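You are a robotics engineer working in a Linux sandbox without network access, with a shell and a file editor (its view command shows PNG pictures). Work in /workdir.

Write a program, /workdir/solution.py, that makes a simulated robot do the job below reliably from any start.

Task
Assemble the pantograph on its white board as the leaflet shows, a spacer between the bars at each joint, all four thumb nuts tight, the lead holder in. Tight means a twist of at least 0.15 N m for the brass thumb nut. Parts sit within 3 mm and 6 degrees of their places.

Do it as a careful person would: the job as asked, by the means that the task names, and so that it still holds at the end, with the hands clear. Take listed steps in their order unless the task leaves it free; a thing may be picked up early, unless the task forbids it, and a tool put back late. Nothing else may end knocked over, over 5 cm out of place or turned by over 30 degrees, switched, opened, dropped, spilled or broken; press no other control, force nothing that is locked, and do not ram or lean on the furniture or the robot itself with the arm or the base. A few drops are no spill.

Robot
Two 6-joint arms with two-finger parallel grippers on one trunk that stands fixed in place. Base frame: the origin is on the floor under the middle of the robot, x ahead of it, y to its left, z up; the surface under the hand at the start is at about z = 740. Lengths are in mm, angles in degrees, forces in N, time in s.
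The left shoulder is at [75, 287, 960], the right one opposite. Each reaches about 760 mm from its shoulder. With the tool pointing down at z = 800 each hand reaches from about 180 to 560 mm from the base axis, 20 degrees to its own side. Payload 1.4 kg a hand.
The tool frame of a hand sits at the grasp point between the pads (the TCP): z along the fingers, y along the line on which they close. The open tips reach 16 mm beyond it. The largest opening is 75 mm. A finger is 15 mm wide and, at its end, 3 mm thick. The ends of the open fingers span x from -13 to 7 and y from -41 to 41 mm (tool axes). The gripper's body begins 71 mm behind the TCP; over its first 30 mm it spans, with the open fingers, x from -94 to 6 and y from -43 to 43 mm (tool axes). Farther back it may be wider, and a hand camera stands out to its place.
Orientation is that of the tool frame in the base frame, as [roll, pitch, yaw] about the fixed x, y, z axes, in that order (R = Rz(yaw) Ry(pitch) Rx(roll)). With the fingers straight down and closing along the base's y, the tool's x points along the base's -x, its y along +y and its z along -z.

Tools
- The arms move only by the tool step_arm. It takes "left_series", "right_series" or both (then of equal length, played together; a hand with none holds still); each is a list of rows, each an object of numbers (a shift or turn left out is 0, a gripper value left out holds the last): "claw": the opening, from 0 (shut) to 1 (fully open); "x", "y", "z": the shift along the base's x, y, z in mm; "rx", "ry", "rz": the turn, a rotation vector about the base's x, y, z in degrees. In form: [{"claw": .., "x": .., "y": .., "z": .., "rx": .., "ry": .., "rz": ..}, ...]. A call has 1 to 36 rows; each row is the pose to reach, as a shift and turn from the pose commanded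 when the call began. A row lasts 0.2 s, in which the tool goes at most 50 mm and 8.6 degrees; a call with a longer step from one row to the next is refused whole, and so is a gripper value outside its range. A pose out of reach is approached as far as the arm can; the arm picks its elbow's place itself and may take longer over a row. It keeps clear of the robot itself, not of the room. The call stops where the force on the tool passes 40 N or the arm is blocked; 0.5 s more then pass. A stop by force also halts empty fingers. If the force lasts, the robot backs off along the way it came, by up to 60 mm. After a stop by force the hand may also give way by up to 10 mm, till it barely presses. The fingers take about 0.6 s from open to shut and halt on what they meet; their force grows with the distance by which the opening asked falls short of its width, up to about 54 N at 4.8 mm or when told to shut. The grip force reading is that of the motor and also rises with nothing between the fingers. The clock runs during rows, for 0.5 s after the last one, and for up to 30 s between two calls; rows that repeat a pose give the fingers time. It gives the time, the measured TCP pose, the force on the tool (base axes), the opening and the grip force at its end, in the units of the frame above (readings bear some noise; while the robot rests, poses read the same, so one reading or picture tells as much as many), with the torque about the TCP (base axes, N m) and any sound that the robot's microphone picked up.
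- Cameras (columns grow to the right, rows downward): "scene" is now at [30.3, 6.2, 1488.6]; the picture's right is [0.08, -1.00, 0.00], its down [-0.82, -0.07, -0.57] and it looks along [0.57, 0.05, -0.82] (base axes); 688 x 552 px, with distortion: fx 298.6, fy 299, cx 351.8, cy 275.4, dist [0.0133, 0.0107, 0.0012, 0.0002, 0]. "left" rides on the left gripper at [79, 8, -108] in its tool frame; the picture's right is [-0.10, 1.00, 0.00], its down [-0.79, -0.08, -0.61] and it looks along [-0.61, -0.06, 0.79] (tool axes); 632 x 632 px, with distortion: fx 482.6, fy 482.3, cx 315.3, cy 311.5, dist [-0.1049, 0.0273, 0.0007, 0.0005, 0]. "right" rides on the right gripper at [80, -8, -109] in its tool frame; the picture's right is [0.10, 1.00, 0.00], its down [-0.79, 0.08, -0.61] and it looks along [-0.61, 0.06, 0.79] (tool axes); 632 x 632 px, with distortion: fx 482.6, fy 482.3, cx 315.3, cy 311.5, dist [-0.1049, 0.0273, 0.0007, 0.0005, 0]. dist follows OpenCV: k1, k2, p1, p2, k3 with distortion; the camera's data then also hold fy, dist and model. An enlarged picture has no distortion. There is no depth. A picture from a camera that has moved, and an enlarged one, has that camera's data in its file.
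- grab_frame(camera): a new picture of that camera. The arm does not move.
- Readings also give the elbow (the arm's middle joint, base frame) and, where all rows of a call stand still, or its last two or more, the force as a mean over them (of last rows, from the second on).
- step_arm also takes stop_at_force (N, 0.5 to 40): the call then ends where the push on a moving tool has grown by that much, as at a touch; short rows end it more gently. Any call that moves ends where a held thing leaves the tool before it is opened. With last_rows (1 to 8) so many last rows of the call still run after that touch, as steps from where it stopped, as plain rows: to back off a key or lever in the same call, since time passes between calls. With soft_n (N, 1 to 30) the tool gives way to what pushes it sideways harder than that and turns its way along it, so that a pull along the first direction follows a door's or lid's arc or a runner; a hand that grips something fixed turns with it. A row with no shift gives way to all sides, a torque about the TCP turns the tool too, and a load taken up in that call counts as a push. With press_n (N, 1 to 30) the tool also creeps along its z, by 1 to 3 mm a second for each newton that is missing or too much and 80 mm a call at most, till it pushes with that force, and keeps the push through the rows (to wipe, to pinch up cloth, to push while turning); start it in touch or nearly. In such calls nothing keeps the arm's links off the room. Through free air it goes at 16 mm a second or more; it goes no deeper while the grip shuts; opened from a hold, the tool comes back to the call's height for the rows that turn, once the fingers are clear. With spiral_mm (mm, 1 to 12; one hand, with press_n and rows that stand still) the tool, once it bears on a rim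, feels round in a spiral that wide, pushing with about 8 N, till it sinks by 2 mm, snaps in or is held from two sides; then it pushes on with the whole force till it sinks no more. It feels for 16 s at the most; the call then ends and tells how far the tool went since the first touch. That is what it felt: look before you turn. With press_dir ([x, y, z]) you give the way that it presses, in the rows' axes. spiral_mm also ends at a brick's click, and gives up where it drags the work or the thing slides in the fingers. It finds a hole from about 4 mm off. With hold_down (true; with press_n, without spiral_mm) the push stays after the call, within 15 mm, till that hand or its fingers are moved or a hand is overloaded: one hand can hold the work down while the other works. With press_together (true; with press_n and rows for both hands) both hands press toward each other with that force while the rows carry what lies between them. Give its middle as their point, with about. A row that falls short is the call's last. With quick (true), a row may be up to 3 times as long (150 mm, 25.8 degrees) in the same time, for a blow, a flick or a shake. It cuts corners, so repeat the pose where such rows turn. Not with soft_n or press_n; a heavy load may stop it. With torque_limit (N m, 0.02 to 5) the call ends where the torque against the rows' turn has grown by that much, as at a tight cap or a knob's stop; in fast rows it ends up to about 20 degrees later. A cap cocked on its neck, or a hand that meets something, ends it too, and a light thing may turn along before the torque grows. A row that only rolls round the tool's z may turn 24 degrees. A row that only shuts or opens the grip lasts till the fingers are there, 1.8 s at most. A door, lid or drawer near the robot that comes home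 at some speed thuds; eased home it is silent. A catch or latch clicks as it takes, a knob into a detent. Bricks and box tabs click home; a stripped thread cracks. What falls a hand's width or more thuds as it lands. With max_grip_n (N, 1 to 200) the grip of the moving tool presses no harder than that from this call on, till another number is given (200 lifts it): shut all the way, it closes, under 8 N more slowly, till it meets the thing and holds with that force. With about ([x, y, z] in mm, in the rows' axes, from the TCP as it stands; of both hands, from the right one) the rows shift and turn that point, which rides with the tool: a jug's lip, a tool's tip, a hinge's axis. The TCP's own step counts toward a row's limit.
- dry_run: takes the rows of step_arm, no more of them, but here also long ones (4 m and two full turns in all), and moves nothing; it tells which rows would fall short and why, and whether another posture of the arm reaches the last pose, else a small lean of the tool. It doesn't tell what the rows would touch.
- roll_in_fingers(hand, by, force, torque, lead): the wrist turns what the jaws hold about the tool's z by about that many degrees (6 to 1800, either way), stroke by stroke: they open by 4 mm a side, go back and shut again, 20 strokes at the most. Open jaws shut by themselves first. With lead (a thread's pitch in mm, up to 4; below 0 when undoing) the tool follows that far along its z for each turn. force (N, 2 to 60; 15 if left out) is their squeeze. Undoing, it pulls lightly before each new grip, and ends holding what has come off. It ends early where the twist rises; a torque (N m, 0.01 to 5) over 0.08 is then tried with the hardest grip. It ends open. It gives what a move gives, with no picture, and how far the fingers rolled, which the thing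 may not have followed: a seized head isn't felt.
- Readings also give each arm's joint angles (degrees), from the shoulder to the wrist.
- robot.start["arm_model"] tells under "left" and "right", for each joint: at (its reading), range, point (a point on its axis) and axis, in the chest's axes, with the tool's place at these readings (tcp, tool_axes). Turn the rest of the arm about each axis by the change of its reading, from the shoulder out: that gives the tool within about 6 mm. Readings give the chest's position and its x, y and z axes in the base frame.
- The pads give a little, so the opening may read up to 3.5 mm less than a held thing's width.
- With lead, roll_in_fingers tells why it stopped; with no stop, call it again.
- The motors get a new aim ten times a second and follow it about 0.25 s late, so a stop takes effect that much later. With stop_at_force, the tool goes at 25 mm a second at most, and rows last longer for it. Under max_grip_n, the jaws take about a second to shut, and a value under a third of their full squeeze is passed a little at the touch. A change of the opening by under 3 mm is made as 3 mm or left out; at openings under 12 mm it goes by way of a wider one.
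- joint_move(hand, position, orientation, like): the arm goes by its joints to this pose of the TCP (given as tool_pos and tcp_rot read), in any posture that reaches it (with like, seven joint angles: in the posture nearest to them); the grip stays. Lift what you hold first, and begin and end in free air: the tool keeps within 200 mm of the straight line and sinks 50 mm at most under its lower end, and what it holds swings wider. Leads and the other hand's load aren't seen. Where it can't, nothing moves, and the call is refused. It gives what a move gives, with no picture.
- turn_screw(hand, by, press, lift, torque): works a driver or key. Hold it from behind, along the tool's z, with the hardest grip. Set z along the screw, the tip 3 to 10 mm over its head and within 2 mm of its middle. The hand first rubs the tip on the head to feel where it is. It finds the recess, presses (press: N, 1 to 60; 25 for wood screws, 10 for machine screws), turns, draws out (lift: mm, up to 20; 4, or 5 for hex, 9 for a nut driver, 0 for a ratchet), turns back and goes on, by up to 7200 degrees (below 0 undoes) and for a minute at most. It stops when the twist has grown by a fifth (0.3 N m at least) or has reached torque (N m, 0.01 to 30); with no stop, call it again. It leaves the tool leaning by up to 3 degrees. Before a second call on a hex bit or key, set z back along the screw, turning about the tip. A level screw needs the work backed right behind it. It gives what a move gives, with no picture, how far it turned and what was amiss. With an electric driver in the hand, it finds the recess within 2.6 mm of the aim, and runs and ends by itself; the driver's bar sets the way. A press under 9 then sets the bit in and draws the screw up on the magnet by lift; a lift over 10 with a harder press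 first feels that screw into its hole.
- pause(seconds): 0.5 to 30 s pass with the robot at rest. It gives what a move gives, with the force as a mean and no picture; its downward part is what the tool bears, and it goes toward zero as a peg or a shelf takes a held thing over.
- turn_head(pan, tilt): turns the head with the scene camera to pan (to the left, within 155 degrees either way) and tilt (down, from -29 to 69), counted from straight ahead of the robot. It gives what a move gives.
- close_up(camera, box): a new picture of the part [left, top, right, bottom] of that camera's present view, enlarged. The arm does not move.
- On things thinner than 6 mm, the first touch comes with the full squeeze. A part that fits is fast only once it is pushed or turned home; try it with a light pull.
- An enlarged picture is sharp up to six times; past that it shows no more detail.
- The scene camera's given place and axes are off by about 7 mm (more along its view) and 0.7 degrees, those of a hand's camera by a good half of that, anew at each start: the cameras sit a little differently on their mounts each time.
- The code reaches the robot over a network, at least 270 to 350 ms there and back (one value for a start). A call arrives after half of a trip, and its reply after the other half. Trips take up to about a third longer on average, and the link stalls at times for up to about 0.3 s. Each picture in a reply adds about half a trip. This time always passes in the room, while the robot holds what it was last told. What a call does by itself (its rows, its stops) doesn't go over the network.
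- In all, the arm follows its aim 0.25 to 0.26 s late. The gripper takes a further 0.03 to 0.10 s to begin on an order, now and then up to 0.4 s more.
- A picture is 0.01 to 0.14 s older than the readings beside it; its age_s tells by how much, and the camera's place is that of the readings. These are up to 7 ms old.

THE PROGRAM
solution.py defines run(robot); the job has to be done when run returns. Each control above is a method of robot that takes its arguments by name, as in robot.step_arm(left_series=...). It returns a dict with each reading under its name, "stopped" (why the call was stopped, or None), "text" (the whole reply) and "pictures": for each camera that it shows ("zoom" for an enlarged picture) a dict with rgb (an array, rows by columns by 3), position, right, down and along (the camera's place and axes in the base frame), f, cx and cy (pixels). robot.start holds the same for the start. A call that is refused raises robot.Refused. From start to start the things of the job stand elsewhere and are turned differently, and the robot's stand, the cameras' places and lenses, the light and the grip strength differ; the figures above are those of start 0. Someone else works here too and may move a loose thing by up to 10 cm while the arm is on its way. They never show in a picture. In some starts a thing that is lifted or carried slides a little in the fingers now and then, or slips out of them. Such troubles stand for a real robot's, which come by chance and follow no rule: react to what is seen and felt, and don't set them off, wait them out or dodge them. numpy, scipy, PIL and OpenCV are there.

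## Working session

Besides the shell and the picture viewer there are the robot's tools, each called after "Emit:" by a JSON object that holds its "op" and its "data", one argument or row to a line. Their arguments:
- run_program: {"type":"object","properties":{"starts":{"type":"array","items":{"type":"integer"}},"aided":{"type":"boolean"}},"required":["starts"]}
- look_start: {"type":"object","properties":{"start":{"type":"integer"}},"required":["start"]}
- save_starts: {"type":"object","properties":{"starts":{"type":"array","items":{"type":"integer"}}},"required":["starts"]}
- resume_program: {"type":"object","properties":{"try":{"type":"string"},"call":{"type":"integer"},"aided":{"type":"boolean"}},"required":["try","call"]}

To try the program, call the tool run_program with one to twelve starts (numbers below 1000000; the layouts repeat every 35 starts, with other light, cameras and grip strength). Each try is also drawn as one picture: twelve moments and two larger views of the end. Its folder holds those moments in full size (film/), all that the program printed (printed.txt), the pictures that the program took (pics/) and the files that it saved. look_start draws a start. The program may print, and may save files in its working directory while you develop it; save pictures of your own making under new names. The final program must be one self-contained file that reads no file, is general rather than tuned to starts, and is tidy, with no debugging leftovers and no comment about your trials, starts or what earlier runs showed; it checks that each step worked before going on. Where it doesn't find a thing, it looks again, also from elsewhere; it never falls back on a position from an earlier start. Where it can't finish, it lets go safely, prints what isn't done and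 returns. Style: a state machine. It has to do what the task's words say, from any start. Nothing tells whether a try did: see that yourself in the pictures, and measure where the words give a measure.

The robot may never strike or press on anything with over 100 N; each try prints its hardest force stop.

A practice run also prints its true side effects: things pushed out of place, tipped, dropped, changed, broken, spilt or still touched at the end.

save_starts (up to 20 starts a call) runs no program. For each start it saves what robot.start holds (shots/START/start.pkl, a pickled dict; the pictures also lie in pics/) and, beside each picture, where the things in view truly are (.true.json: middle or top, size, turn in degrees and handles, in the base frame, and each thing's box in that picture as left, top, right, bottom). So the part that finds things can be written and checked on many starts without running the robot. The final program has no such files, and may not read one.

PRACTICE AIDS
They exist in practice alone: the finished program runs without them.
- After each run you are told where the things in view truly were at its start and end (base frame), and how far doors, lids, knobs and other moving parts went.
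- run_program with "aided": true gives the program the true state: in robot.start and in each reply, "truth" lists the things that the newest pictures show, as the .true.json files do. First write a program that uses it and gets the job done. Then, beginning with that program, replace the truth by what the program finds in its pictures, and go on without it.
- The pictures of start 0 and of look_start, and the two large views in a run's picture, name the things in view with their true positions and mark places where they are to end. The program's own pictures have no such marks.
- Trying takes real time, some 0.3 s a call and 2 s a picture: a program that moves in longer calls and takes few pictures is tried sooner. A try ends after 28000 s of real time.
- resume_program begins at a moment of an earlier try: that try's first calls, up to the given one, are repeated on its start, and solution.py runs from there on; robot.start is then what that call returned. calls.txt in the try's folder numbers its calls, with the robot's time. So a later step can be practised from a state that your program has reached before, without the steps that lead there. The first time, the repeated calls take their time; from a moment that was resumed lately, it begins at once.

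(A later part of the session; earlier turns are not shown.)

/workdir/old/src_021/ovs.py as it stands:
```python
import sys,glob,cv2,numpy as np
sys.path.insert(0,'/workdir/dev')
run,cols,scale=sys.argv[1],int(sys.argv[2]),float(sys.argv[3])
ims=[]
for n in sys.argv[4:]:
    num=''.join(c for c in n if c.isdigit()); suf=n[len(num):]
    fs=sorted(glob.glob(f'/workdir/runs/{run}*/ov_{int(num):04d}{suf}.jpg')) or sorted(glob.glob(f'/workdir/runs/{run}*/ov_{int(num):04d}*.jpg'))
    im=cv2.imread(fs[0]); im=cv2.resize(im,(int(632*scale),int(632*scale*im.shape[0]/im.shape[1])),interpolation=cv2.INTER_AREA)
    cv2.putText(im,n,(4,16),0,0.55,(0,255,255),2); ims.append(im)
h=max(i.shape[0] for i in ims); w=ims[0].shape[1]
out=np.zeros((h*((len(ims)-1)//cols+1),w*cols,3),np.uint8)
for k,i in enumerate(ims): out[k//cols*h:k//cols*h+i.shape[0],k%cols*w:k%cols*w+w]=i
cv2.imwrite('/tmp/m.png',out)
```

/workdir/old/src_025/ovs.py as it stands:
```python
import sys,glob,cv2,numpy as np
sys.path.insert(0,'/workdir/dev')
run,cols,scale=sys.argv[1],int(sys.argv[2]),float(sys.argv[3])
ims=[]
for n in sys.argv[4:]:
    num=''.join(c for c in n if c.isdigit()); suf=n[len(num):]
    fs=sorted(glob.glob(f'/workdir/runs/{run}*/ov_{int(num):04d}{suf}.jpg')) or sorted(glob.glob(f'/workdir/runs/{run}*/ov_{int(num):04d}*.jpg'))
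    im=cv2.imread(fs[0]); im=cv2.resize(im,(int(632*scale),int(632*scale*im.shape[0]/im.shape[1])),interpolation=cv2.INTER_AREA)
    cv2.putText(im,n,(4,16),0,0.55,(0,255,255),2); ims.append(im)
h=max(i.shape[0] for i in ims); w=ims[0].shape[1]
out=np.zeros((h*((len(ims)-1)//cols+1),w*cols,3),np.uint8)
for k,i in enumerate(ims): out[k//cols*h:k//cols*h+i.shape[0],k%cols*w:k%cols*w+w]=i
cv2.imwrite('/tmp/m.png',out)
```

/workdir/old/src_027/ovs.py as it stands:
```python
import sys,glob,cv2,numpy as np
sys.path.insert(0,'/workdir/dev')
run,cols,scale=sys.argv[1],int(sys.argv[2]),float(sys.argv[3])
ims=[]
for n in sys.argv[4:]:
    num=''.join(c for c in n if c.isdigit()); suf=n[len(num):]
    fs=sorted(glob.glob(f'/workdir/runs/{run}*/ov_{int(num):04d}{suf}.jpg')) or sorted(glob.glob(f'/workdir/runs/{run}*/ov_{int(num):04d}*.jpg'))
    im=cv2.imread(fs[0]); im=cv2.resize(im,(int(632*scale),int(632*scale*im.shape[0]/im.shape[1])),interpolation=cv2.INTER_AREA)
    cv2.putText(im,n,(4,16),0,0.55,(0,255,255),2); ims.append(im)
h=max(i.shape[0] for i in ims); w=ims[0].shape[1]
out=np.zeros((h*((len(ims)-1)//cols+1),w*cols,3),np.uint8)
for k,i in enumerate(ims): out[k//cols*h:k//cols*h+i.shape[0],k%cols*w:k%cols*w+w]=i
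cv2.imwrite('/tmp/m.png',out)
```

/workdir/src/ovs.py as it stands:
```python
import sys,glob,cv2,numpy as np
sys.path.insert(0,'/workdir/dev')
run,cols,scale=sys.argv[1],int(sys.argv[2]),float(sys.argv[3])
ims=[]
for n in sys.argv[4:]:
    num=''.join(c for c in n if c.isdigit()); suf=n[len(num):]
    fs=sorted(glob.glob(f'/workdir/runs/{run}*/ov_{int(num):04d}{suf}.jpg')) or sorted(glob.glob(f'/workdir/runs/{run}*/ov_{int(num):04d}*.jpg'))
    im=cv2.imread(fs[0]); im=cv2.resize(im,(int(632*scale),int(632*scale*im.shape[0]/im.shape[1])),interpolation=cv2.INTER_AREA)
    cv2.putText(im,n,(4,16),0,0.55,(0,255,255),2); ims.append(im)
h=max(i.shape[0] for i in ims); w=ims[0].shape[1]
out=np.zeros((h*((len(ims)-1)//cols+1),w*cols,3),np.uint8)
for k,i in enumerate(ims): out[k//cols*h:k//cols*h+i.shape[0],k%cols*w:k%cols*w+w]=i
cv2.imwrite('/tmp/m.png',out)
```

```bash
cd /workdir; grep -v "search\|== \|merit\|seen\| sight " runs/027_start84/log.txt | awk -F'[][ ]' '$2>=455 && $2<=505' | cut -c1-215; echo;  grep -v "search\|== \|merit\|seen\| sight " runs/027_start97/log.txt | awk -F'[][ ]' '$2>=150 && $2<=300' | cut -c1-200 | grep -v "\] board"
```

```text
[455 874s] load short pale bar [-0.  -0.1  0.1 -0.  -0.1  0. ] 0.91 344 truth [430.0, 178.0, 788.0] tilt 1 yaw 34.0 d [ 1.1  1.  -1. ] mytilt 0.5
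[455 874s]   step 6.33 over -0.07 off [ 0.1 -0.5  5.8  0.3 -0.3  0. ] F[0.1, 1.4, 1.1] T[-0.02, 0.04, -0.02] gap 21.0
[457 877s] load short pale bar [-0.  -0.1  0.   0.  -0.   0.1] 0.92 344 truth [430.0, 178.0, 781.0] tilt 1 yaw 34.0 d [ 1.3  1.1 -0.3] mytilt 0.5
[457 877s]   step 0.0 over 0.04 off [ 0.4 -0.4 -0.4  0.4 -0.4 -0. ] F[1.6, 0.3, 2.1] T[-0.1, 0.13, -0.02] gap 21.0
[458 880s]   pressed [ 0.1 -0.9 -1.   0.4 -0.4 -0. ] F[1.2, 0.9, 5.2] T[-0.09, 0.16, 0.04] gap 21.0
[462 884s] mounted short pale bar [-0.5  0.2 -0.  -0.   0.   0.1] 0.98 397 truth [430.0, 179.0, 781.0] tilt 0 yaw 34.0 d [ 1.5  0.6 -0. ] mytilt 0.0
[462 884s] FETCH long blue bar from top to pencil left cost 3.97 at [507.1 532.5 766.1] lean 10.02 width 22 skew 0 slack 0.0 roll 0.0 margin 11.05
[462 884s]   viewpoint 0.0 0.0 0.0 1131 1131 1614
[464 889s] loose long blue bar [ 4.7  0.8  0.6  0.  -0.  -0. ] 0.93 623 truth [503.0, 543.0, 764.0] tilt 0 yaw 0.0 d [7.3 2.  0.6] mytilt 0.1
[466 893s]    settle [-0.6  3.1  1.1  0.6  0.3 -0.1]
[467 895s]    settle [-1.3  1.2 -3.   0.2  0.6 -0.1]
[470 899s] gripped 21.3 [-1.2  0.3 -3.7 -0.1  0.3 -0.1]
[472 900s] load long blue bar [ 0.9  0.   0.  -0.  -0.1 -0.3] 0.91 375 truth [498.0, 542.0, 808.0] tilt 0 yaw 0.0 d [14.   5.   5.6] mytilt 0.5
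[472 900s] TROUBLE CARRY there is no place for the part as it is held
[479 940s] board 0.87 1933 [-1.3 -1.6 -0.   0.  -0.  -0.1]
[480 940s] mat 0.95 726 [-1.8 -1.7 -0.  -0.   0.   0. ]
[481 940s] mat 0.95 452 [-2.4 -0.9 -0.   0.  -0.  -0. ]
[482 940s] FETCH long blue bar from top to pencil left cost 4.26 at [508.  534.6 766. ] lean 10.02 width 22 skew 0 slack 0.0 roll 0.0 margin 9.23
[482 940s]   viewpoint 0.0 0.0 0.0 1131 1131 1614
[484 954s] loose long blue bar [ 6.7  1.3  1.2  0.  -0.1 -0.1] 0.93 625 truth [504.0, 545.0, 764.0] tilt 0 yaw 0.0 d [9.4 0.8 1.2] mytilt 0.1
[484 954s] FETCH long blue bar from top to pencil left cost 8.99 at [514.7 535.9 766.1] lean 28.08 width 22 skew 0 slack 0.0 roll 0.0 margin 8.11
[484 954s]   viewpoint 40.0 30.0 0.0 546 1040 1383
[486 958s] loose long blue bar [-5.3 -0.7  0.3 -0.   0.   0.2] 0.92 1036 truth [504.0, 545.0, 764.0] tilt 0 yaw 0.0 d [4.1 0.1 0.4] mytilt 0.1
[488 963s]    settle [-0.3  2.9  0.6  0.6  0.5 -0. ]
[489 964s]    settle [-1.6  0.6 -4.5  0.   0.4 -0.1]
[491 966s] gripped 21.0 [ 0.9  0.1 -0.6  0.2  0.   0.1]
[493 968s] load long blue bar [-0.6 -0.3  0.  -0.3  0.2 -0.7] 0.84 661 truth [503.0, 545.0, 809.0] tilt 0 yaw 2.0 d [ 6.  -1.   0.8] mytilt 0.4
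[493 968s] CARRY True [480.7  77.8 783. ] lean 28.2
[495 975s] load long blue bar [-0.4  0.2  0.6 -0.  -0.  -0.1] 0.9 665 truth [475.0, 93.0, 813.0] tilt 0 yaw -145.0 d [-2.  -1.7  0.2] mytilt 0.4
[496 975s] board [-2.7 -2.  -0.4 -0.  -0.  -0.1] 0.96 478
[496 975s]   line (0, 0) 19.0 [[-0.5, 5.9, 11.3], [-0.2, 5.4, 10.0]] [ 0.  -0.4  0.2]
[498 978s] board [-0.6 -0.1 -0.8 -0.  -0.   0. ] 0.98 447
[498 978s]   line (0, 0) 19.0 [[1.8, -0.5, 2.5], [1.8, -0.4, 1.8]] [-0.2 -0.3 -0. ]
[500 981s] board [ 1.3  0.9 -0.2 -0.  -0.  -0.1] 0.98 420
[500 981s]   line (0, 0) 19.0 [[-1.1, -0.1, -0.3], [-0.9, -0.5, -1.1]] [-0.1 -0.3  0.1]
[502 984s] board [-1.5 -0.9 -0.6 -0.  -0.   0.1] 0.98 463
[502 984s]   line (0, 0) 19.0 [[0.6, 0.8, 0.1], [0.5, 1.0, 0.5]] [-0.1  0.1 -0.1]
[504 987s] board [ 0.9  0.3 -0.1 -0.  -0.  -0. ] 0.98 421
[504 987s]   line (0, 0) 19.0 [[0.0, -0.7, -0.1], [0.1, -0.8, 0.1]] [0.  0.1 0. ]

[151 317s]   line (0, 0) 6.0 [[0.8, 0.3, 1.1], [0.8, 0.3, 1.1]] [-0.1 -0.3 -0.3]
[152 320s]   step 0.0 over 3.98 off [ 1.4  1.3  4.   0.3 -0.6 -0.4] F[-2.0, -2.3, 1.3] T[-0.03, 0.02, -0.02] gap 4.0
[154 322s] load black pivot [-0.2  0.2 -0.4 -0.3  2.6 -1.3] 0.75 307 truth [575.0, 104.0, 779.0] tilt 1 yaw -86.0 d [ 3.   2.  -0.8] mytilt 2.6
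[155 322s]   line (0, 0) 3.98 [[-0.2, -1.1, -1.9], [-0.2, -1.1, -1.9]] [-2.2  1.2  0.7]
[157 325s]   line (0, 0) 3.98 [[-1.1, -0.1, 1.8], [-1.1, -0.1, 1.8]] [-0.1  0.2  0.2]
[159 328s]   line (0, 0) 3.98 [[0.1, 1.2, 1.7], [0.1, 1.2, 1.7]] [-0.1  0.2  0.2]
[161 331s]   line (0, 0) 3.98 [[1.3, 0.3, 0.7], [1.3, 0.3, 0.7]] [ 0.3 -0.2  0.1]
[163 334s]   line (0, 0) 3.98 [[-0.7, 0.0, -0.9], [-0.7, 0.0, -0.9]] [ 0.1 -0.1 -0. ]
[164 337s]   step 0.0 over 3.73 off [ 0.7  0.9  3.7  0.2 -0.2 -0.1] F[-1.8, -0.4, 3.2] T[-0.07, 0.1, 0.03] gap 4.0
[166 338s] load black pivot [-0.1  0.   0.1 -0.   0.   0. ] 0.53 305 truth [576.0, 105.0, 778.0] tilt 3 yaw -87.0 d [ 2.1  2.  -0.9] mytilt 0.3
[167 338s]   line (1.2, 0) 3.73 [[0.2, -0.3, -2.7], [0.2, -0.3, -2.7]] [ 0.2 -0.3 -0.1]
[169 342s]   line (1.2, 0) 3.73 [[-1.7, -1.4, -0.2], [-1.7, -1.4, -0.2]] [-0.3  0.2 -0.1]
[171 344s]   line (1.2, 0) 3.73 [[-0.4, 0.4, 1.9], [-0.4, 0.4, 1.9]] [ 0.1  0.3 -0.1]
[173 347s]   line (1.2, 0) 3.73 [[-0.4, -1.0, -1.4], [-0.4, -1.0, -1.4]] [ 0.  -0.1 -0.1]
[175 350s]   line (1.2, 0) 3.73 [[0.2, -0.5, 0.8], [0.2, -0.5, 0.8]] [-0.1  0.   0.3]
[176 353s]   step 0.0 over 4.07 off [ 0.5  1.9  4.1  0.1 -0.1  0.3] F[-0.9, -0.9, 3.5] T[-0.06, 0.08, 0.01] gap 4.0
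[178 354s] load black pivot [ 0.3 -0.   0.1 -0.  -0.   0. ] 0.62 309 truth [576.0, 105.0, 780.0] tilt 3 yaw -87.0 d [ 1.4  2.  -0.9] mytilt 0.1
[179 354s]   line (-1.2, 0) 4.07 [[1.4, 0.7, -1.2], [1.4, 0.7, -1.2]] [-0.1  0.   0.2]
[181 357s]   line (-1.2, 0) 4.07 [[1.7, 2.1, 3.0], [1.7, 2.1, 3.0]] [-0.1 -0.  -0.1]
[183 360s]   line (-1.2, 0) 4.07 [[-1.1, -0.5, -0.4], [-1.1, -0.5, -0.4]] [-0.1  0.  -0.2]
[185 362s]   line (-1.2, 0) 4.07 [[0.7, 0.5, 1.0], [0.7, 0.5, 1.0]] [0.4 0.1 0.2]
[186 366s]   step 0.0 over 4.31 off [ 0.7  0.9  4.3  0.8 -0.3  0.2] F[-1.0, -0.4, 1.1] T[-0.04, 0.0, -0.02] gap 4.0
[188 367s] load black pivot [-0.2  0.   0.   0.   0.1  0. ] 0.72 307 truth [575.0, 104.0, 779.0] tilt 3 yaw -87.0 d [ 2.5  2.3 -0.3] mytilt 0.4
[189 367s]   line (0, 1) 4.31 [[0.6, -1.5, -2.0], [0.6, -1.5, -2.0]] [ 0.4 -0.1  0.1]
[191 371s]   line (0, 1) 4.31 [[0.4, 1.1, 2.2], [0.4, 1.1, 2.2]] [-0.3  0.1  0.2]
[193 374s]   line (0, 1) 4.31 [[0.0, -0.7, 0.2], [0.0, -0.7, 0.2]] [-0.1  0.3 -0.2]
[194 377s]   step 0.0 over 4.43 off [ 0.1  2.   4.4  0.4 -0.3 -0.2] F[-0.9, -1.5, 0.6] T[-0.02, -0.01, 0.01] gap 4.0
[196 378s] load black pivot [ 0.1 -0.  -0.1 -0.   0.   0. ] 0.68 309 truth [575.0, 104.0, 779.0] tilt 3 yaw -87.0 d [ 1.8  2.7 -0.4] mytilt 0.1
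[197 378s]   line (0, -1) 4.43 [[-0.8, 0.2, -2.1], [-0.8, 0.2, -2.1]] [ 0.1 -0.1 -0.4]
[199 382s]   line (0, -1) 4.43 [[-2.7, 0.1, 1.8], [-2.7, 0.1, 1.8]] [-0.2  0.2  0.3]
[201 385s]   line (0, -1) 4.43 [[-1.3, 0.3, -0.4], [-1.3, 0.3, -0.4]] [-0.2  0.2  0.1]
[203 387s]   line (0, -1) 4.43 [[0.3, 0.7, -0.4], [0.3, 0.7, -0.4]] [ 0.1 -0.2  0. ]
[204 390s]   step 0.0 over 4.27 off [ 1.6  0.7  4.3  0.6 -0.3  0.1] F[-3.9, -2.4, 2.0] T[0.0, 0.04, 0.01] gap 4.0
[206 392s] load black pivot [ 0.1 -0.  -0.  -0.  -0.   0. ] 0.6 311 truth [576.0, 103.0, 780.0] tilt 3 yaw -87.0 d [ 1.5  2.3 -0.3] mytilt 0.3
[207 392s]   line (2.3, 0) 4.27 [[-1.3, -2.7, -0.9], [-1.3, -2.7, -0.9]] [ 0.3 -0.1  0. ]
[209 396s]   line (2.3, 0) 4.27 [[2.0, 1.6, 4.2], [2.0, 1.6, 4.2]] [ 0.3 -0.3  0. ]
[211 398s]   line (2.3, 0) 4.27 [[0.0, -0.8, -1.2], [0.0, -0.8, -1.2]] [-0.3  0.3 -0. ]
[213 401s]   line (2.3, 0) 4.27 [[0.2, -0.6, -0.5], [0.2, -0.6, -0.5]] [ 0.  -0.2 -0. ]
[214 404s]   step 0.0 over 3.96 off [ 0.9  1.8  4.   0.1 -0.1  0. ] F[-3.0, -2.3, 5.1] T[-0.02, 0.09, 0.04] gap 4.0
[216 406s] load black pivot [ 0.  -0.  -0.1 -0.  -0.  -0. ] 0.62 311 truth [577.0, 106.0, 779.0] tilt 3 yaw -87.0 d [ 1.5  1.5 -0.7] mytilt 0.0
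[217 406s]   line (-2.3, 0) 3.96 [[3.8, 2.6, -1.6], [3.8, 2.6, -1.6]] [ 0. -0.  0.]
[219 409s]   line (-2.3, 0) 3.96 [[-0.4, -0.8, -0.6], [-0.4, -0.8, -0.6]] [-0.1 -0.  -0.1]
[221 412s]   line (-2.3, 0) 3.96 [[0.5, 0.2, 1.1], [0.5, 0.2, 1.1]] [-0.1  0.  -0.1]
[222 415s]   step 0.0 over 4.61 off [-0.1  1.3  4.6  0.4 -0.6 -0. ] F[-0.6, -0.4, 0.4] T[-0.01, 0.02, -0.01] gap 4.0
[224 416s] load black pivot [-0.4  0.  -0.   0.   0.   0. ] 0.69 308 truth [574.0, 103.0, 780.0] tilt 3 yaw -88.0 d [ 2.1  2.2 -0. ] mytilt 0.2
[225 416s]   line (1.2, 1) 4.61 [[-1.2, -2.9, -1.0], [-1.2, -2.9, -1.0]] [-0.1 -0.2 -0.1]
[227 420s]   line (1.2, 1) 4.61 [[-1.6, -0.4, 3.4], [-1.6, -0.4, 3.4]] [-0.1  0.3  0. ]
[229 423s]   line (1.2, 1) 4.61 [[0.8, 1.3, 0.9], [0.8, 1.3, 0.9]] [0.1 0.  0. ]
[231 426s]   line (1.2, 1) 4.61 [[-0.0, -0.1, -0.9], [-0.0, -0.1, -0.9]] [0.1 0.1 0.1]
[232 428s]   step 0.0 over 4.05 off [ 0.4  2.   4.1  0.3 -0.1  0.1] F[-4.3, -4.6, 4.8] T[-0.04, 0.09, 0.02] gap 4.0
[234 430s] load black pivot [ 0.4 -0.  -0.1 -0.   0.   0. ] 0.65 311 truth [576.0, 105.0, 778.0] tilt 3 yaw -88.0 d [1.5 1.9 0.3] mytilt 0.1
[235 430s]   line (-1.2, -1) 4.05 [[0.9, 1.5, -2.1], [0.9, 1.5, -2.1]] [0.1 0.  0. ]
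[237 434s]   line (-1.2, -1) 4.05 [[0.4, 0.9, 1.1], [0.4, 0.9, 1.1]] [ 0.  -0.   0.1]
[239 436s]   line (-1.2, -1) 4.05 [[-0.7, 0.8, -0.7], [-0.7, 0.8, -0.7]] [-0.1  0.   0. ]
[241 439s]   line (-1.2, -1) 4.05 [[-1.0, -0.1, 1.2], [-1.0, -0.1, 1.2]] [-0.1  0.   0.1]
[243 442s]   line (-1.2, -1) 4.05 [[-0.6, -0.1, -0.5], [-0.6, -0.1, -0.5]] [-0.1  0.   0. ]
[244 445s]   step 0.0 over 4.05 off [ 1.2  1.6  4.   0.5 -0.4  0.1] F[1.0, 1.5, 3.4] T[-0.05, 0.12, 0.0] gap 4.0
[246 447s] load black pivot [-0.6  0.  -0.  -0.  -0.   0. ] 0.6 305 truth [576.0, 105.0, 778.0] tilt 3 yaw -88.0 d [2.2 2.  0.1] mytilt 0.4
[247 447s]   line (1.2, -1) 4.05 [[-0.7, 0.1, -2.2], [-0.7, 0.1, -2.2]] [ 0.4 -0.2  0.1]
[249 450s]   line (1.2, -1) 4.05 [[0.2, -1.2, 3.1], [0.2, -1.2, 3.1]] [-0.2  0.2 -0.4]
[251 453s]   line (1.2, -1) 4.05 [[-0.1, -1.4, -0.3], [-0.1, -1.4, -0.3]] [-0.3 -0.1  0.1]
[253 456s]   line (1.2, -1) 4.05 [[0.1, -0.6, 0.0], [0.1, -0.6, 0.0]] [ 0.   0.  -0.1]
[254 459s]   step 0.0 over 3.9 off [ 1.5  0.6  3.9  0.5 -0.1 -0. ] F[-2.1, -1.2, 5.5] T[-0.02, 0.1, 0.1] gap 4.0
[256 460s] load black pivot [-0.1  0.   0.3 -0.  -0.1  0. ] 0.64 304 truth [576.0, 105.0, 778.0] tilt 3 yaw -88.0 d [ 3.2  1.4 -0.5] mytilt 0.4
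[257 460s]   line (-1.2, 1) 3.9 [[3.1, 0.6, -2.3], [3.1, 0.6, -2.3]] [ 0.4 -0.2 -0. ]
[259 464s]   line (-1.2, 1) 3.9 [[0.1, 0.7, 1.6], [0.1, 0.7, 1.6]] [-0.1 -0.1  0. ]
[261 467s]   line (-1.2, 1) 3.9 [[-0.3, -0.1, 1.1], [-0.3, -0.1, 1.1]] [-0.3  0.1 -0. ]
[262 470s]   step 0.0 over 4.89 off [ 0.8  2.2  4.9  0.4 -0.7 -0. ] F[1.7, 0.2, 0.8] T[-0.02, 0.03, 0.0] gap 4.0
[264 471s] load black pivot [ 0.3 -0.  -0.2  0.1  0.1 -0. ] 0.71 307 truth [574.0, 103.0, 780.0] tilt 3 yaw -88.0 d [ 2.1  3.2 -0.4] mytilt 0.3
[264 471s] TROUBLE INSERT the black pivot does not go in
[272 487s] mat 0.85 726 [-1.3 -1.3 -0.   0.   0.   0. ]
[273 487s] mat 0.98 450 [-1.6 -0.6 -0.   0.   0.  -0.1]
[274 487s] FETCH black pivot in the top pocket right cost 2.14 at [ 514.5 -206.3  758. ] lean 44.08 width 6 skew 0 slack 0.0 roll -0.0 margin 43.41
[274 487s]   viewpoint 0.0 0.0 0.0 448 448 449
[276 498s] loose black pivot [ 2.8 -1.  -1.5 -0.   0.  -2.2] 0.83 448 truth [513.0, -211.0, 772.0] tilt 0 yaw -168.0 d [ 2.9 -0.3 -1. ] mytilt 0.1
[278 502s]    settle [-1.1  0.2  1.3  0.2 -0.2  0.4]
[280 504s] gripped 4.2 [ 0.9  0.9 -0.2 -0.   0.2 -0.3]
[282 506s] load black pivot [-0.9  0.1 -1.2  0.   0.  -0. ] 0.75 306 truth [513.0, -210.0, 831.0] tilt 1 yaw -169.0 d [ 3.  -1.6 -0.6] mytilt 0.4
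[282 506s] CARRY True [579.7 109.8 759. ] lean 44.03
[284 510s] load black pivot [-0.   0.   0.1  0.   0.1 -0. ] 0.68 307 truth [576.0, 100.0, 829.0] tilt 1 yaw -84.0 d [ 1.   4.5 -1.2] mytilt 0.6
[285 510s]   line (0, 0) 6.0 [[2.1, -3.2, 45.7], [2.1, -3.2, 45.7]] [-0.3  0.5 -0.6]
[287 515s]   line (0, 0) 6.0 [[-4.4, 1.4, -1.5], [-4.4, 1.4, -1.5]] [0.2 0.  0.2]
[289 517s]   line (0, 0) 6.0 [[0.4, 1.8, 2.8], [0.4, 1.8, 2.8]] [ 0.2 -0.4  0.2]
[291 520s]   line (0, 0) 6.0 [[0.5, 0.5, 0.2], [0.5, 0.5, 0.2]] [-0.3  0.2  0.1]
[292 523s]   step 0.0 over 2.75 off [ 1.2  2.6  2.7  0.1 -0.1  0.1] F[-2.7, -2.2, 0.1] T[0.02, 0.0, 0.0] gap 4.2
[293 524s]   pressed [ 1.6  2.1 -0.  -0.  -0.   0.1] F[-2.3, -2.5, -0.1] T[0.02, -0.03, -0.01] gap 4.2
[297 528s] mounted black pivot [-0.4 -0.5 -0.4 -0.2  0.1  0.1] 0.67 343 truth [576.0, 106.0, 773.0] tilt 0 yaw -84.0 d [ 0.1 -0.3  0.1] mytilt 0.3
[297 528s] FETCH black pivot in the left pocket right cost 8.17 at [ 676.9 -169.1  750. ] lean 40.1 width 20 skew 0 slack 0.0 roll -0.0 margin 29.59
[297 528s]   viewpoint 0.0 0.0 0.0 299 299 393
[299 534s] loose black pivot [ 2.6  1.1 -1.8  0.  -0.1  0.7] 0.96 299 truth [690.0, -175.0, 750.0] tilt 90 yaw 156.0 d [ 2.3  2.2 -1.7] mytilt 89.8
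```

```bash
cd /workdir; cat src/st_insert.py; python3 src/st_insert.py 027 3 | cut -c1-220 | tail -60; grep -n "^\[1[45][0-9] " runs/027_start97/log.txt | cut -c1-190 | head -40; python3 src/ovs.py 027_start97 3 0.7 144 146 154 166 188 284
```

```text
import sys,glob,re,collections
import numpy as np
rows=[]
for d in sorted(glob.glob(f'/workdir/runs/{sys.argv[1]}_start*')):
    cur=None
    for l in open(d+'/log.txt'):
        m=re.match(r'\[(\d+) (\d+)s\] (.*)',l)
        if not m: continue
        c,t,r=int(m[1]),int(m[2]),m[3]
        if r.startswith('FETCH'): goal=r[6:r.index(' cost')]; w=re.search(r'width (\S+)',r)[1]
        if r.startswith('CARRY'): lean=float(r.split()[-1])
        if r.startswith('== INSERT'): cur=dict(run=d.split('start')[1],call=c,goal=goal,w=w,lean=lean,t=t,lines=0,steps=[],nud=[],pressed='')
        elif cur and r.startswith('=='):
            cur['dt']=t-cur['t']; rows.append(cur); cur=None
        elif cur:
            if ' line ' in r:
                cur['lines']+=1
                n=re.search(r'line (\(.*?\)) (\S+)',r).groups()
                if not cur['nud'] or cur['nud'][-1]!=n or cur.get('st'): cur['nud'].append(n)
                cur['st']=0
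            if ' step ' in r: cur['steps'].append(float(re.search(r'over (\S+)',r)[1])); cur['st']=1
            if 'pressed' in r: cur['pressed']=re.search(r'pressed (\[.*?\])',r)[1]
by=collections.defaultdict(list)
for r in rows:
    k=r['goal'].split(' in ')[0].split(' on ')[0].split(' from ')[0]
    by[k].append(r)
for k,v in by.items():
    print(k,len(v),'tries',np.bincount([len(r['nud']) for r in v]).tolist(),'mean dt %.0f lines %.1f'%(np.mean([r['dt'] for r in v]),np.mean([r['lines'] for r in v])))
for r in rows:
    if len(r['nud'])>=int(sys.argv[2]): print(r['run'],r['call'],r['goal'],'w',r['w'],'lean',round(r['lean']),'tries',len(r['nud']),'dt',r['dt'],r['steps'],r['pressed'])
green pencil socket 12 tries [0, 10, 2] mean dt 18 lines 4.1
red tracer pivot 12 tries [0, 11, 1] mean dt 18 lines 3.8
black pivot 37 tries [0, 32, 2, 0, 1, 0, 0, 0, 0, 1, 0, 0, 1] mean dt 26 lines 6.2
long brown bar 12 tries [0, 12] mean dt 27 lines 4.0
short pale bar 24 tries [0, 24] mean dt 26 lines 4.0
spacer 48 tries [0, 48] mean dt 20 lines 4.2
long blue bar 12 tries [0, 11, 0, 1] mean dt 29 lines 5.2
thumb nut 48 tries [0, 37, 8, 0, 2, 0, 0, 0, 1] mean dt 23 lines 5.2
lead holder 12 tries [0, 12] mean dt 27 lines 4.1
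70 232 black pivot in the right pocket right w 6 lean 40 tries 9 dt 110 [3.4, 3.92, 3.53, 4.0, 4.38, 3.76, 3.33, 4.08, 2.47] [ 1.   2.7 -0.4  0.2 -0.2  0.1]
74 433 long blue bar from top to pencil left w 22 lean 24 tries 3 dt 61 [0.73, 1.13, 3.5, 3.46, 2.17] [ 1.2 -1.1  1.5  0.3 -0.1  0. ]
74 489 thumb nut on the top joint left w 25.0 lean 44 tries 8 dt 112 [4.92, 5.33, 6.17, 4.97, 4.08, 6.53, 6.11, -0.24] [-1.2  0.8  5.5  0.  -0.1 -0.1]
78 439 thumb nut on the top joint left w 25.0 lean 28 tries 4 dt 50 [6.04, 5.71, 5.92, 1.14] [-1.8  1.1  5.7  0.2  0.  -0.2]
79 120 black pivot in the top pocket right w 6 lean 48 tries 4 dt 50 [3.99, 3.55, 3.32, 2.77] [ 0.2  0.5  2.6  0.1 -0.4 -0.2]
83 459 thumb nut on the top joint left w 25.0 lean 40 tries 4 dt 51 [5.16, 5.17, 5.91, 0.49] [-1.8  0.5  6.  -0.1  0.  -0. ]
97 142 black pivot in the top pocket right w 6 lean 44 tries 12 dt 167 [3.98, 3.73, 4.07, 4.31, 4.43, 4.27, 3.96, 4.61, 4.05, 4.05, 3.9, 4.89] 
182:[140 299s]     search 1.0 0.61 [-0.7  0.1 -1.  -0.   0.   0.1]
183:[140 299s]     search 0.75 0.79 [-0.3 -0.2 -1.7  1.6  0.1  1.9]
184:[140 299s] load black pivot [-0.3 -0.2 -1.7  1.6  0.1  1.9] 0.79 307 truth [514.0, -211.0, 831.0] tilt 0 yaw -167.0 d [ 2.2 -0.3 -0.3] mytilt 0.1
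185:[140 299s] == CARRY real 613 cpu 75
186:[140 299s] CARRY True [580.  109.4 759. ] lean 44.05
187:[142 304s]     search 1.0 0.68 [-0.1  0.   0.3  0.   0.1  0.1]
188:[142 304s]     search 0.75 0.77 [-0.3  0.3  0.2 -0.3  3.5 -1.5]
189:[142 304s] load black pivot [-0.1  0.   0.3  0.   0.1  0.1] 0.68 307 truth [576.0, 102.0, 832.0] tilt 0 yaw -86.0 d [ 0.7  3.9 -1.9] mytilt 0.4
190:[142 304s] == INSERT real 620 cpu 76
191:[143 304s]     search 1.0 0.98 [-2.   1.6 -0.4 -0.   0.   0.2]
192:[143 304s] board [-2.   1.6 -0.4 -0.   0.   0.2] 0.98 836
193:[143 304s]   line (0, 0) 6.0 [[2.2, -1.9, 48.0], [2.2, -1.9, 48.0]] [-0.2  0.3 -0.7]
194:[145 309s]     search 1.0 0.95 [ 1.8 -0.9 -0.5 -0.1  0.  -0.2]
195:[145 309s] board [ 1.8 -0.9 -0.5 -0.1  0.  -0.2] 0.95 636
196:[145 309s]   line (0, 0) 6.0 [[-1.9, 1.3, -2.7], [-1.9, 1.3, -2.7]] [0.2 0.1 0.5]
197:[147 312s]     search 1.0 0.93 [-0.3 -0.1 -0.8 -0.1  0.   0. ]
198:[147 312s] board [-0.3 -0.1 -0.8 -0.1  0.   0. ] 0.93 731
199:[147 312s]   line (0, 0) 6.0 [[-0.1, 0.8, 3.2], [-0.1, 0.8, 3.2]] [-0.1 -0.1  0.2]
200:[149 314s]     search 1.0 0.95 [ 0.2 -0.4 -0.6 -0.1  0.  -0.1]
201:[149 314s] board [ 0.2 -0.4 -0.6 -0.1  0.  -0.1] 0.95 653
202:[149 314s]   line (0, 0) 6.0 [[-0.2, -0.7, -1.5], [-0.2, -0.7, -1.5]] [0.1 0.1 0.3]
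203:[151 317s]     search 1.0 0.94 [-0.6  0.4 -0.8 -0.1  0.   0.1]
204:[151 317s] board [-0.6  0.4 -0.8 -0.1  0.   0.1] 0.94 704
205:[151 317s]   line (0, 0) 6.0 [[0.8, 0.3, 1.1], [0.8, 0.3, 1.1]] [-0.1 -0.3 -0.3]
206:[152 320s]   step 0.0 over 3.98 off [ 1.4  1.3  4.   0.3 -0.6 -0.4] F[-2.0, -2.3, 1.3] T[-0.03, 0.02, -0.02] gap 4.0
207:[154 322s]     search 1.0 0.56 [-0.  -0.  -0.5  0.   0.1 -0. ]
208:[154 322s]     search 0.75 0.75 [-0.2  0.2 -0.4 -0.3  2.6 -1.3]
209:[154 322s] load black pivot [-0.2  0.2 -0.4 -0.3  2.6 -1.3] 0.75 307 truth [575.0, 104.0, 779.0] tilt 1 yaw -86.0 d [ 3.   2.  -0.8] mytilt 2.6
210:[155 322s]     search 1.0 0.97 [ 1.3 -0.  -0.3 -0.   0.   0. ]
211:[155 322s] board [ 1.3 -0.  -0.3 -0.   0.   0. ] 0.97 620
212:[155 322s]   line (0, 0) 3.98 [[-0.2, -1.1, -1.9], [-0.2, -1.1, -1.9]] [-2.2  1.2  0.7]
213:[157 325s]     search 1.0 0.91 [-0.6 -0.  -0.5 -0.1  0.  -0. ]
214:[157 325s] board [-0.6 -0.  -0.5 -0.1  0.  -0. ] 0.91 678
215:[157 325s]   line (0, 0) 3.98 [[-1.1, -0.1, 1.8], [-1.1, -0.1, 1.8]] [-0.1  0.2  0.2]
216:[159 328s]     search 1.0 0.91 [-0.3 -0.4 -0.7 -0.1  0.  -0. ]
217:[159 328s] board [-0.3 -0.4 -0.7 -0.1  0.  -0. ] 0.91 685
218:[159 328s]   line (0, 0) 3.98 [[0.1, 1.2, 1.7], [0.1, 1.2, 1.7]] [-0.1  0.2  0.2]Traceback (most recent call last):
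  File "/workdir/src/ovs.py", line 8, in <module>
    im=cv2.imread(fs[0]); im=cv2.resize(im,(int(632*scale),int(632*scale*im.shape[0]/im.shape[1])),interpolation=cv2.INTER_AREA)
                  ~~^^^
IndexError: list index out of range
```

```bash
cd /workdir; python3 src/ovs.py 027_start97 2 1.0 140 142 154 188; cat src/camera.py
```

```text
# ---------------------------------------------------------------- pictures

@dataclass(eq=False)
class View:
    """A picture with its lens, the pose of its camera and what may be in the way in it."""
    rgb: np.ndarray
    camera: np.ndarray
    focal: np.ndarray
    centre: np.ndarray
    dist: np.ndarray
    covers: tuple = ()
    source: "View" = None

    @classmethod
    def of(cls, picture):
        u, _, v = np.linalg.svd(np.column_stack([picture["right"], picture["down"], picture["along"]]))
        return cls(np.asarray(picture["rgb"]), pose(u @ v, picture["position"]),
                   stack(picture["f"], picture.get("fy", picture["f"])), stack(picture["cx"], picture["cy"]),
                   np.asarray(picture.get("dist", np.zeros(5)), float))

    @property
    def eye(self):
        return self.camera[:3, 3]

    @property
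    def size(self):
        return np.array(self.rgb.shape[1::-1])

    def tone(self):
        return np.log(cv2.GaussianBlur(self.rgb.astype(np.float32), (0, 0), 0.6) + 40.0)

    def project(self, points):
        """The pixels of points; those behind the camera come to lie far outside the picture."""
        x, y, z = np.moveaxis(apply(inv(self.camera), points), -1, 0).astype(np.float32)
        x, y = np.where(z > 30, x / np.maximum(z, 30), 9), y / np.maximum(z, 30)
        if self.dist.any():
            (k1, k2, p1, p2, _), r2 = self.dist.tolist(), np.minimum(x * x + y * y, 2.5)
            gain = 1 + (k1 + k2 * r2) * r2 + 2 * (p1 * y + p2 * x)
            x, y = x * gain + p2 * r2, y * gain + p1 * r2
        return np.stack([x * self.focal[0] + self.centre[0], y * self.focal[1] + self.centre[1]], -1)

    def scale(self, point):
        """Pixels to the millimetre at a point."""
        return self.focal[0] / max(apply(inv(self.camera), point)[2], 20.0)

    def frames(self, pixels, border=4):
        (u, v), (width, height) = np.moveaxis(pixels, -1, 0), self.size - 1 - border
        return (u > border) & (v > border) & (u < width) & (v < height)

    def shows(self, points, border=4):
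        inside = self.frames(self.project(points), border)
        return inside if self.source is None else inside & self.source.shows(points, border)

    def crop(self, point, span, scale):
        """The picture of a span round a point that a camera turned toward it would take."""
        along = unit(point - self.eye)
        right = unit(np.cross(self.camera[:3, 1], along))
        camera = pose(np.column_stack([right, np.cross(along, right), along]), self.eye)
        count, distance = int(span * scale), norm(point - self.eye)
        steps = (np.arange(count) - (count - 1) / 2) / scale
        pixels = self.project(apply(camera, stack(steps[None], steps[:, None], distance)))
        rgb = cv2.GaussianBlur(self.rgb, (0, 0), max(0.4 * self.scale(point) / scale - 0.2, 0.1))
        return View(sample(rgb, pixels), camera, np.full(2, scale * distance), np.full(2, (count - 1) / 2),
                    np.zeros(5), self.covers, self)


def sample(image, pixels):
    """The image's values at any array of pixels."""
    listed = np.asarray(pixels, np.float32).reshape(-1, 2)
    padded = np.r_[listed, np.zeros((-len(listed) % 1024 or 1024, 2), np.float32)].reshape(-1, 1024, 2)
    values = cv2.remap(image, padded[..., 0], padded[..., 1], cv2.INTER_LINEAR, borderMode=cv2.BORDER_REPLICATE)
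    return values.reshape(padded.size // 2, -1)[:len(listed)].reshape(pixels.shape[:-1] + image.shape[2:])


def take_picture(robot, camera, lens=None, point=None, span=None):
    """A new picture; given a point and the camera's whole view as lens, enlarged to a span round it."""
    if point is None:
        return View.of(robot.grab_frame(camera=camera)["pictures"][camera])
    half = np.clip(span * lens.scale(point) / lens.size[0], 1 / 6, 0.99) * lens.size / 2
    centre = np.clip(lens.project(point), half, lens.size - half)
    box = [int(round(v)) for v in (*(centre - half), *(centre + half))]
    return View.of(robot.close_up(camera=camera, box=box)["pictures"]["zoom"])


# ---------------------------------------------------------------- fitting edges

INDEPENDENT_POINTS = 30


def visible_edges(view, bodies, covers=(), spacing=4.0):
    """The bodies' edge points that the view shows, with their tangents and ways out."""
    found = []
    for body in bodies:
        stride = int(np.clip(spacing / view.scale(body.pose[:3, 3]) / Shape.STEP, 1, 24))
        points, tangents, outward = body.shape.outline(apply(inv(body.pose), view.eye), stride)
        edges = np.stack([apply(body.pose, points), tangents @ body.pose[:3, :3].T, outward @ body.pose[:3, :3].T])
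        found.append(edges[:, edges[0, :, 2] > body.floor])
    edges = np.concatenate(found, 1)
    edges = edges[:, view.shows(edges[0])]
    return edges[:, ~hidden(edges[0], view.eye, [*bodies, *covers, *view.covers])]


def edge_normals(view, points, tangents):
    pixels = view.project(points)
    return pixels, unit(view.project(points + 0.5 * tangents) - pixels)[..., ::-1] * [-1, 1]


def gradient_products(tone, blur):
    """The structure tensor of the colours, scaled so that a step reads about its height squared."""
    soft, gain = cv2.GaussianBlur(tone, (0, 0), blur), 2.5 * math.hypot(blur, 1.0) / 8
    gx, gy = cv2.Sobel(soft, cv2.CV_32F, 1, 0) * gain, cv2.Sobel(soft, cv2.CV_32F, 0, 1) * gain
    return np.dstack([(gx * gx).mean(2), (gx * gy).mean(2), (gy * gy).mean(2)])


def edge_strength(products, normals):
    """Between 0 and 1: how clearly edges with those normals run there."""
    (xx, xy, yy), (nx, ny) = np.moveaxis(products, -1, 0), np.moveaxis(normals.astype(np.float32), -1, 0)
    across = np.maximum(xx * nx * nx + 2 * xy * nx * ny + yy * ny * ny, 0)
    height, share = np.sqrt(across), across / (xx + yy + 1e-5)
    return height / (height + 0.08) * share * share * share


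def nearest_edges(view, pixels, normals, reach):
    """For each point the offset along its normal to the likeliest edge, and that edge's height."""
    steps = np.arange(-reach - 2, reach + 3.0)
    line, along = pixels[:, None] + steps[:, None] * normals[:, None], normals[:, None, ::-1] * [1, -1]
    profile = np.mean([sample(view.tone, line + k * along) for k in range(-2, 3)], 0)
    slope = np.sqrt(((profile[:, 2:] - profile[:, :-2]) ** 2).mean(2))
    before, middle, after = slope[:, :-2], slope[:, 1:-1], slope[:, 2:]
    height = middle * ((middle >= before) & (middle > after))
    best = np.arange(len(pixels)), (height / (height + 0.1) * np.exp(-0.7 * (steps[2:-2] / reach) ** 2)).argmax(1)
    shift = 0.5 * (before[best] - after[best]) / (before[best] - 2 * middle[best] + after[best] - 1e-9)
    return steps[2:-2][best[1]] + np.clip(shift, -0.5, 0.5), height[best]


@dataclass
class Fit:
    motion: np.ndarray
    vector: np.ndarray
    covariance: np.ndarray
    support: float
    count: int


def fit_edges(shots, frame, sigma, start=np.zeros(6), reaches=(8, 6, 4, 3, 2, 2), covers=()):
    """Moves bodies together till their edges lie on those in the pictures.

    A shot is a view and the bodies in it; sigma is the expected size of the motion along and
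    about the axes of the frame. The support is the share of edge points that found an edge.
    """
    vector, prior = np.array(start, float), np.diag(np.asarray(sigma, float) ** -2)
    for reach in reaches:
        motion = twist(frame, vector)
        nudges, rows = twist(frame, vector + 0.05 * np.eye(6)) @ inv(motion), []
        for view, bodies in shots:
            points, tangents, _ = visible_edges(view, moved(bodies, motion), covers)
            pixels, normals = edge_normals(view, points, tangents)
            slopes = ((view.project(apply(nudges, points)) - pixels) * normals).sum(-1) / 0.05
            rows.append(np.column_stack([*slopes, *nearest_edges(view, pixels, normals, reach)]))
        J, miss, height = np.split(np.concatenate(rows), [6, 7], 1)
        if len(J) < 10:
            return Fit(motion, vector, np.linalg.inv(prior), 0.0, len(J))
        step, trust = np.zeros((6, 1)), min(1.0, INDEPENDENT_POINTS / len(J))
        for tolerance in np.geomspace(reach * 0.6, max(0.6, reach * 0.25), 5):
            weight = trust * height ** 2 / (height ** 2 + 0.04 ** 2) / (1 + ((miss - J @ step) / tolerance) ** 2) ** 2
            information = J.T @ (J * weight) + prior
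            step = np.linalg.solve(information, J.T @ (weight * miss) - prior @ vector[:, None])
        vector = vector + step[:, 0]
    support = float(np.mean((np.abs(miss - J @ step) < 0.6 * reaches[-1]) & (height > 0.025)))
    return Fit(twist(frame, vector), vector, np.linalg.inv(information), support, len(J))


def search_edges(view, bodies, frame, vectors, blur, covers=()):
    """The edge strength that the bodies gather under trial motions; a few edge points weed out the poor ones first."""
    points, tangents, _ = visible_edges(view, bodies, covers)
    products, motions, left = gradient_products(view.tone, blur), twist(frame, vectors), np.arange(len(vectors))
    for count in (48, 200):
        scores, some = np.zeros(len(vectors)), np.linspace(0, len(points) - 1, min(len(points), count)).astype(int)
        for batch in np.array_split(left, len(left) * count // 30000 + 1) if len(points) >= 10 else ():
            trial = apply(motions[batch], points[some])
            pixels, normals = edge_normals(view, trial, apply(pose(motions[batch, :3, :3]), tangents[some]))
            scores[batch] = (edge_strength(sample(products, pixels), normals) * view.frames(pixels)).mean(1)
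        left = np.argsort(-scores)[:len(vectors) // 15 + 100]
    return scores


def align(shots, frame, sigma, vectors, blur=2.0, tries=2, covers=(), **options):
    """The best fit from the most promising of the trial motions."""
    scores = sum(search_edges(view, bodies, frame, vectors, blur, covers) for view, bodies in shots)
    steps, fits = [np.diff(np.unique(values)).min(initial=np.inf) for values in vectors.T], []
    for _ in range(min(tries, len(vectors))):
        start = vectors[scores.argmax()]
        fits.append(fit_edges(shots, frame, sigma, start, covers=covers, **options))
        scores[(np.abs(vectors - start) < 1.5 * np.array(steps)).all(1)] = -1.0
    return max(fits, key=lambda fit: fit.support)
```

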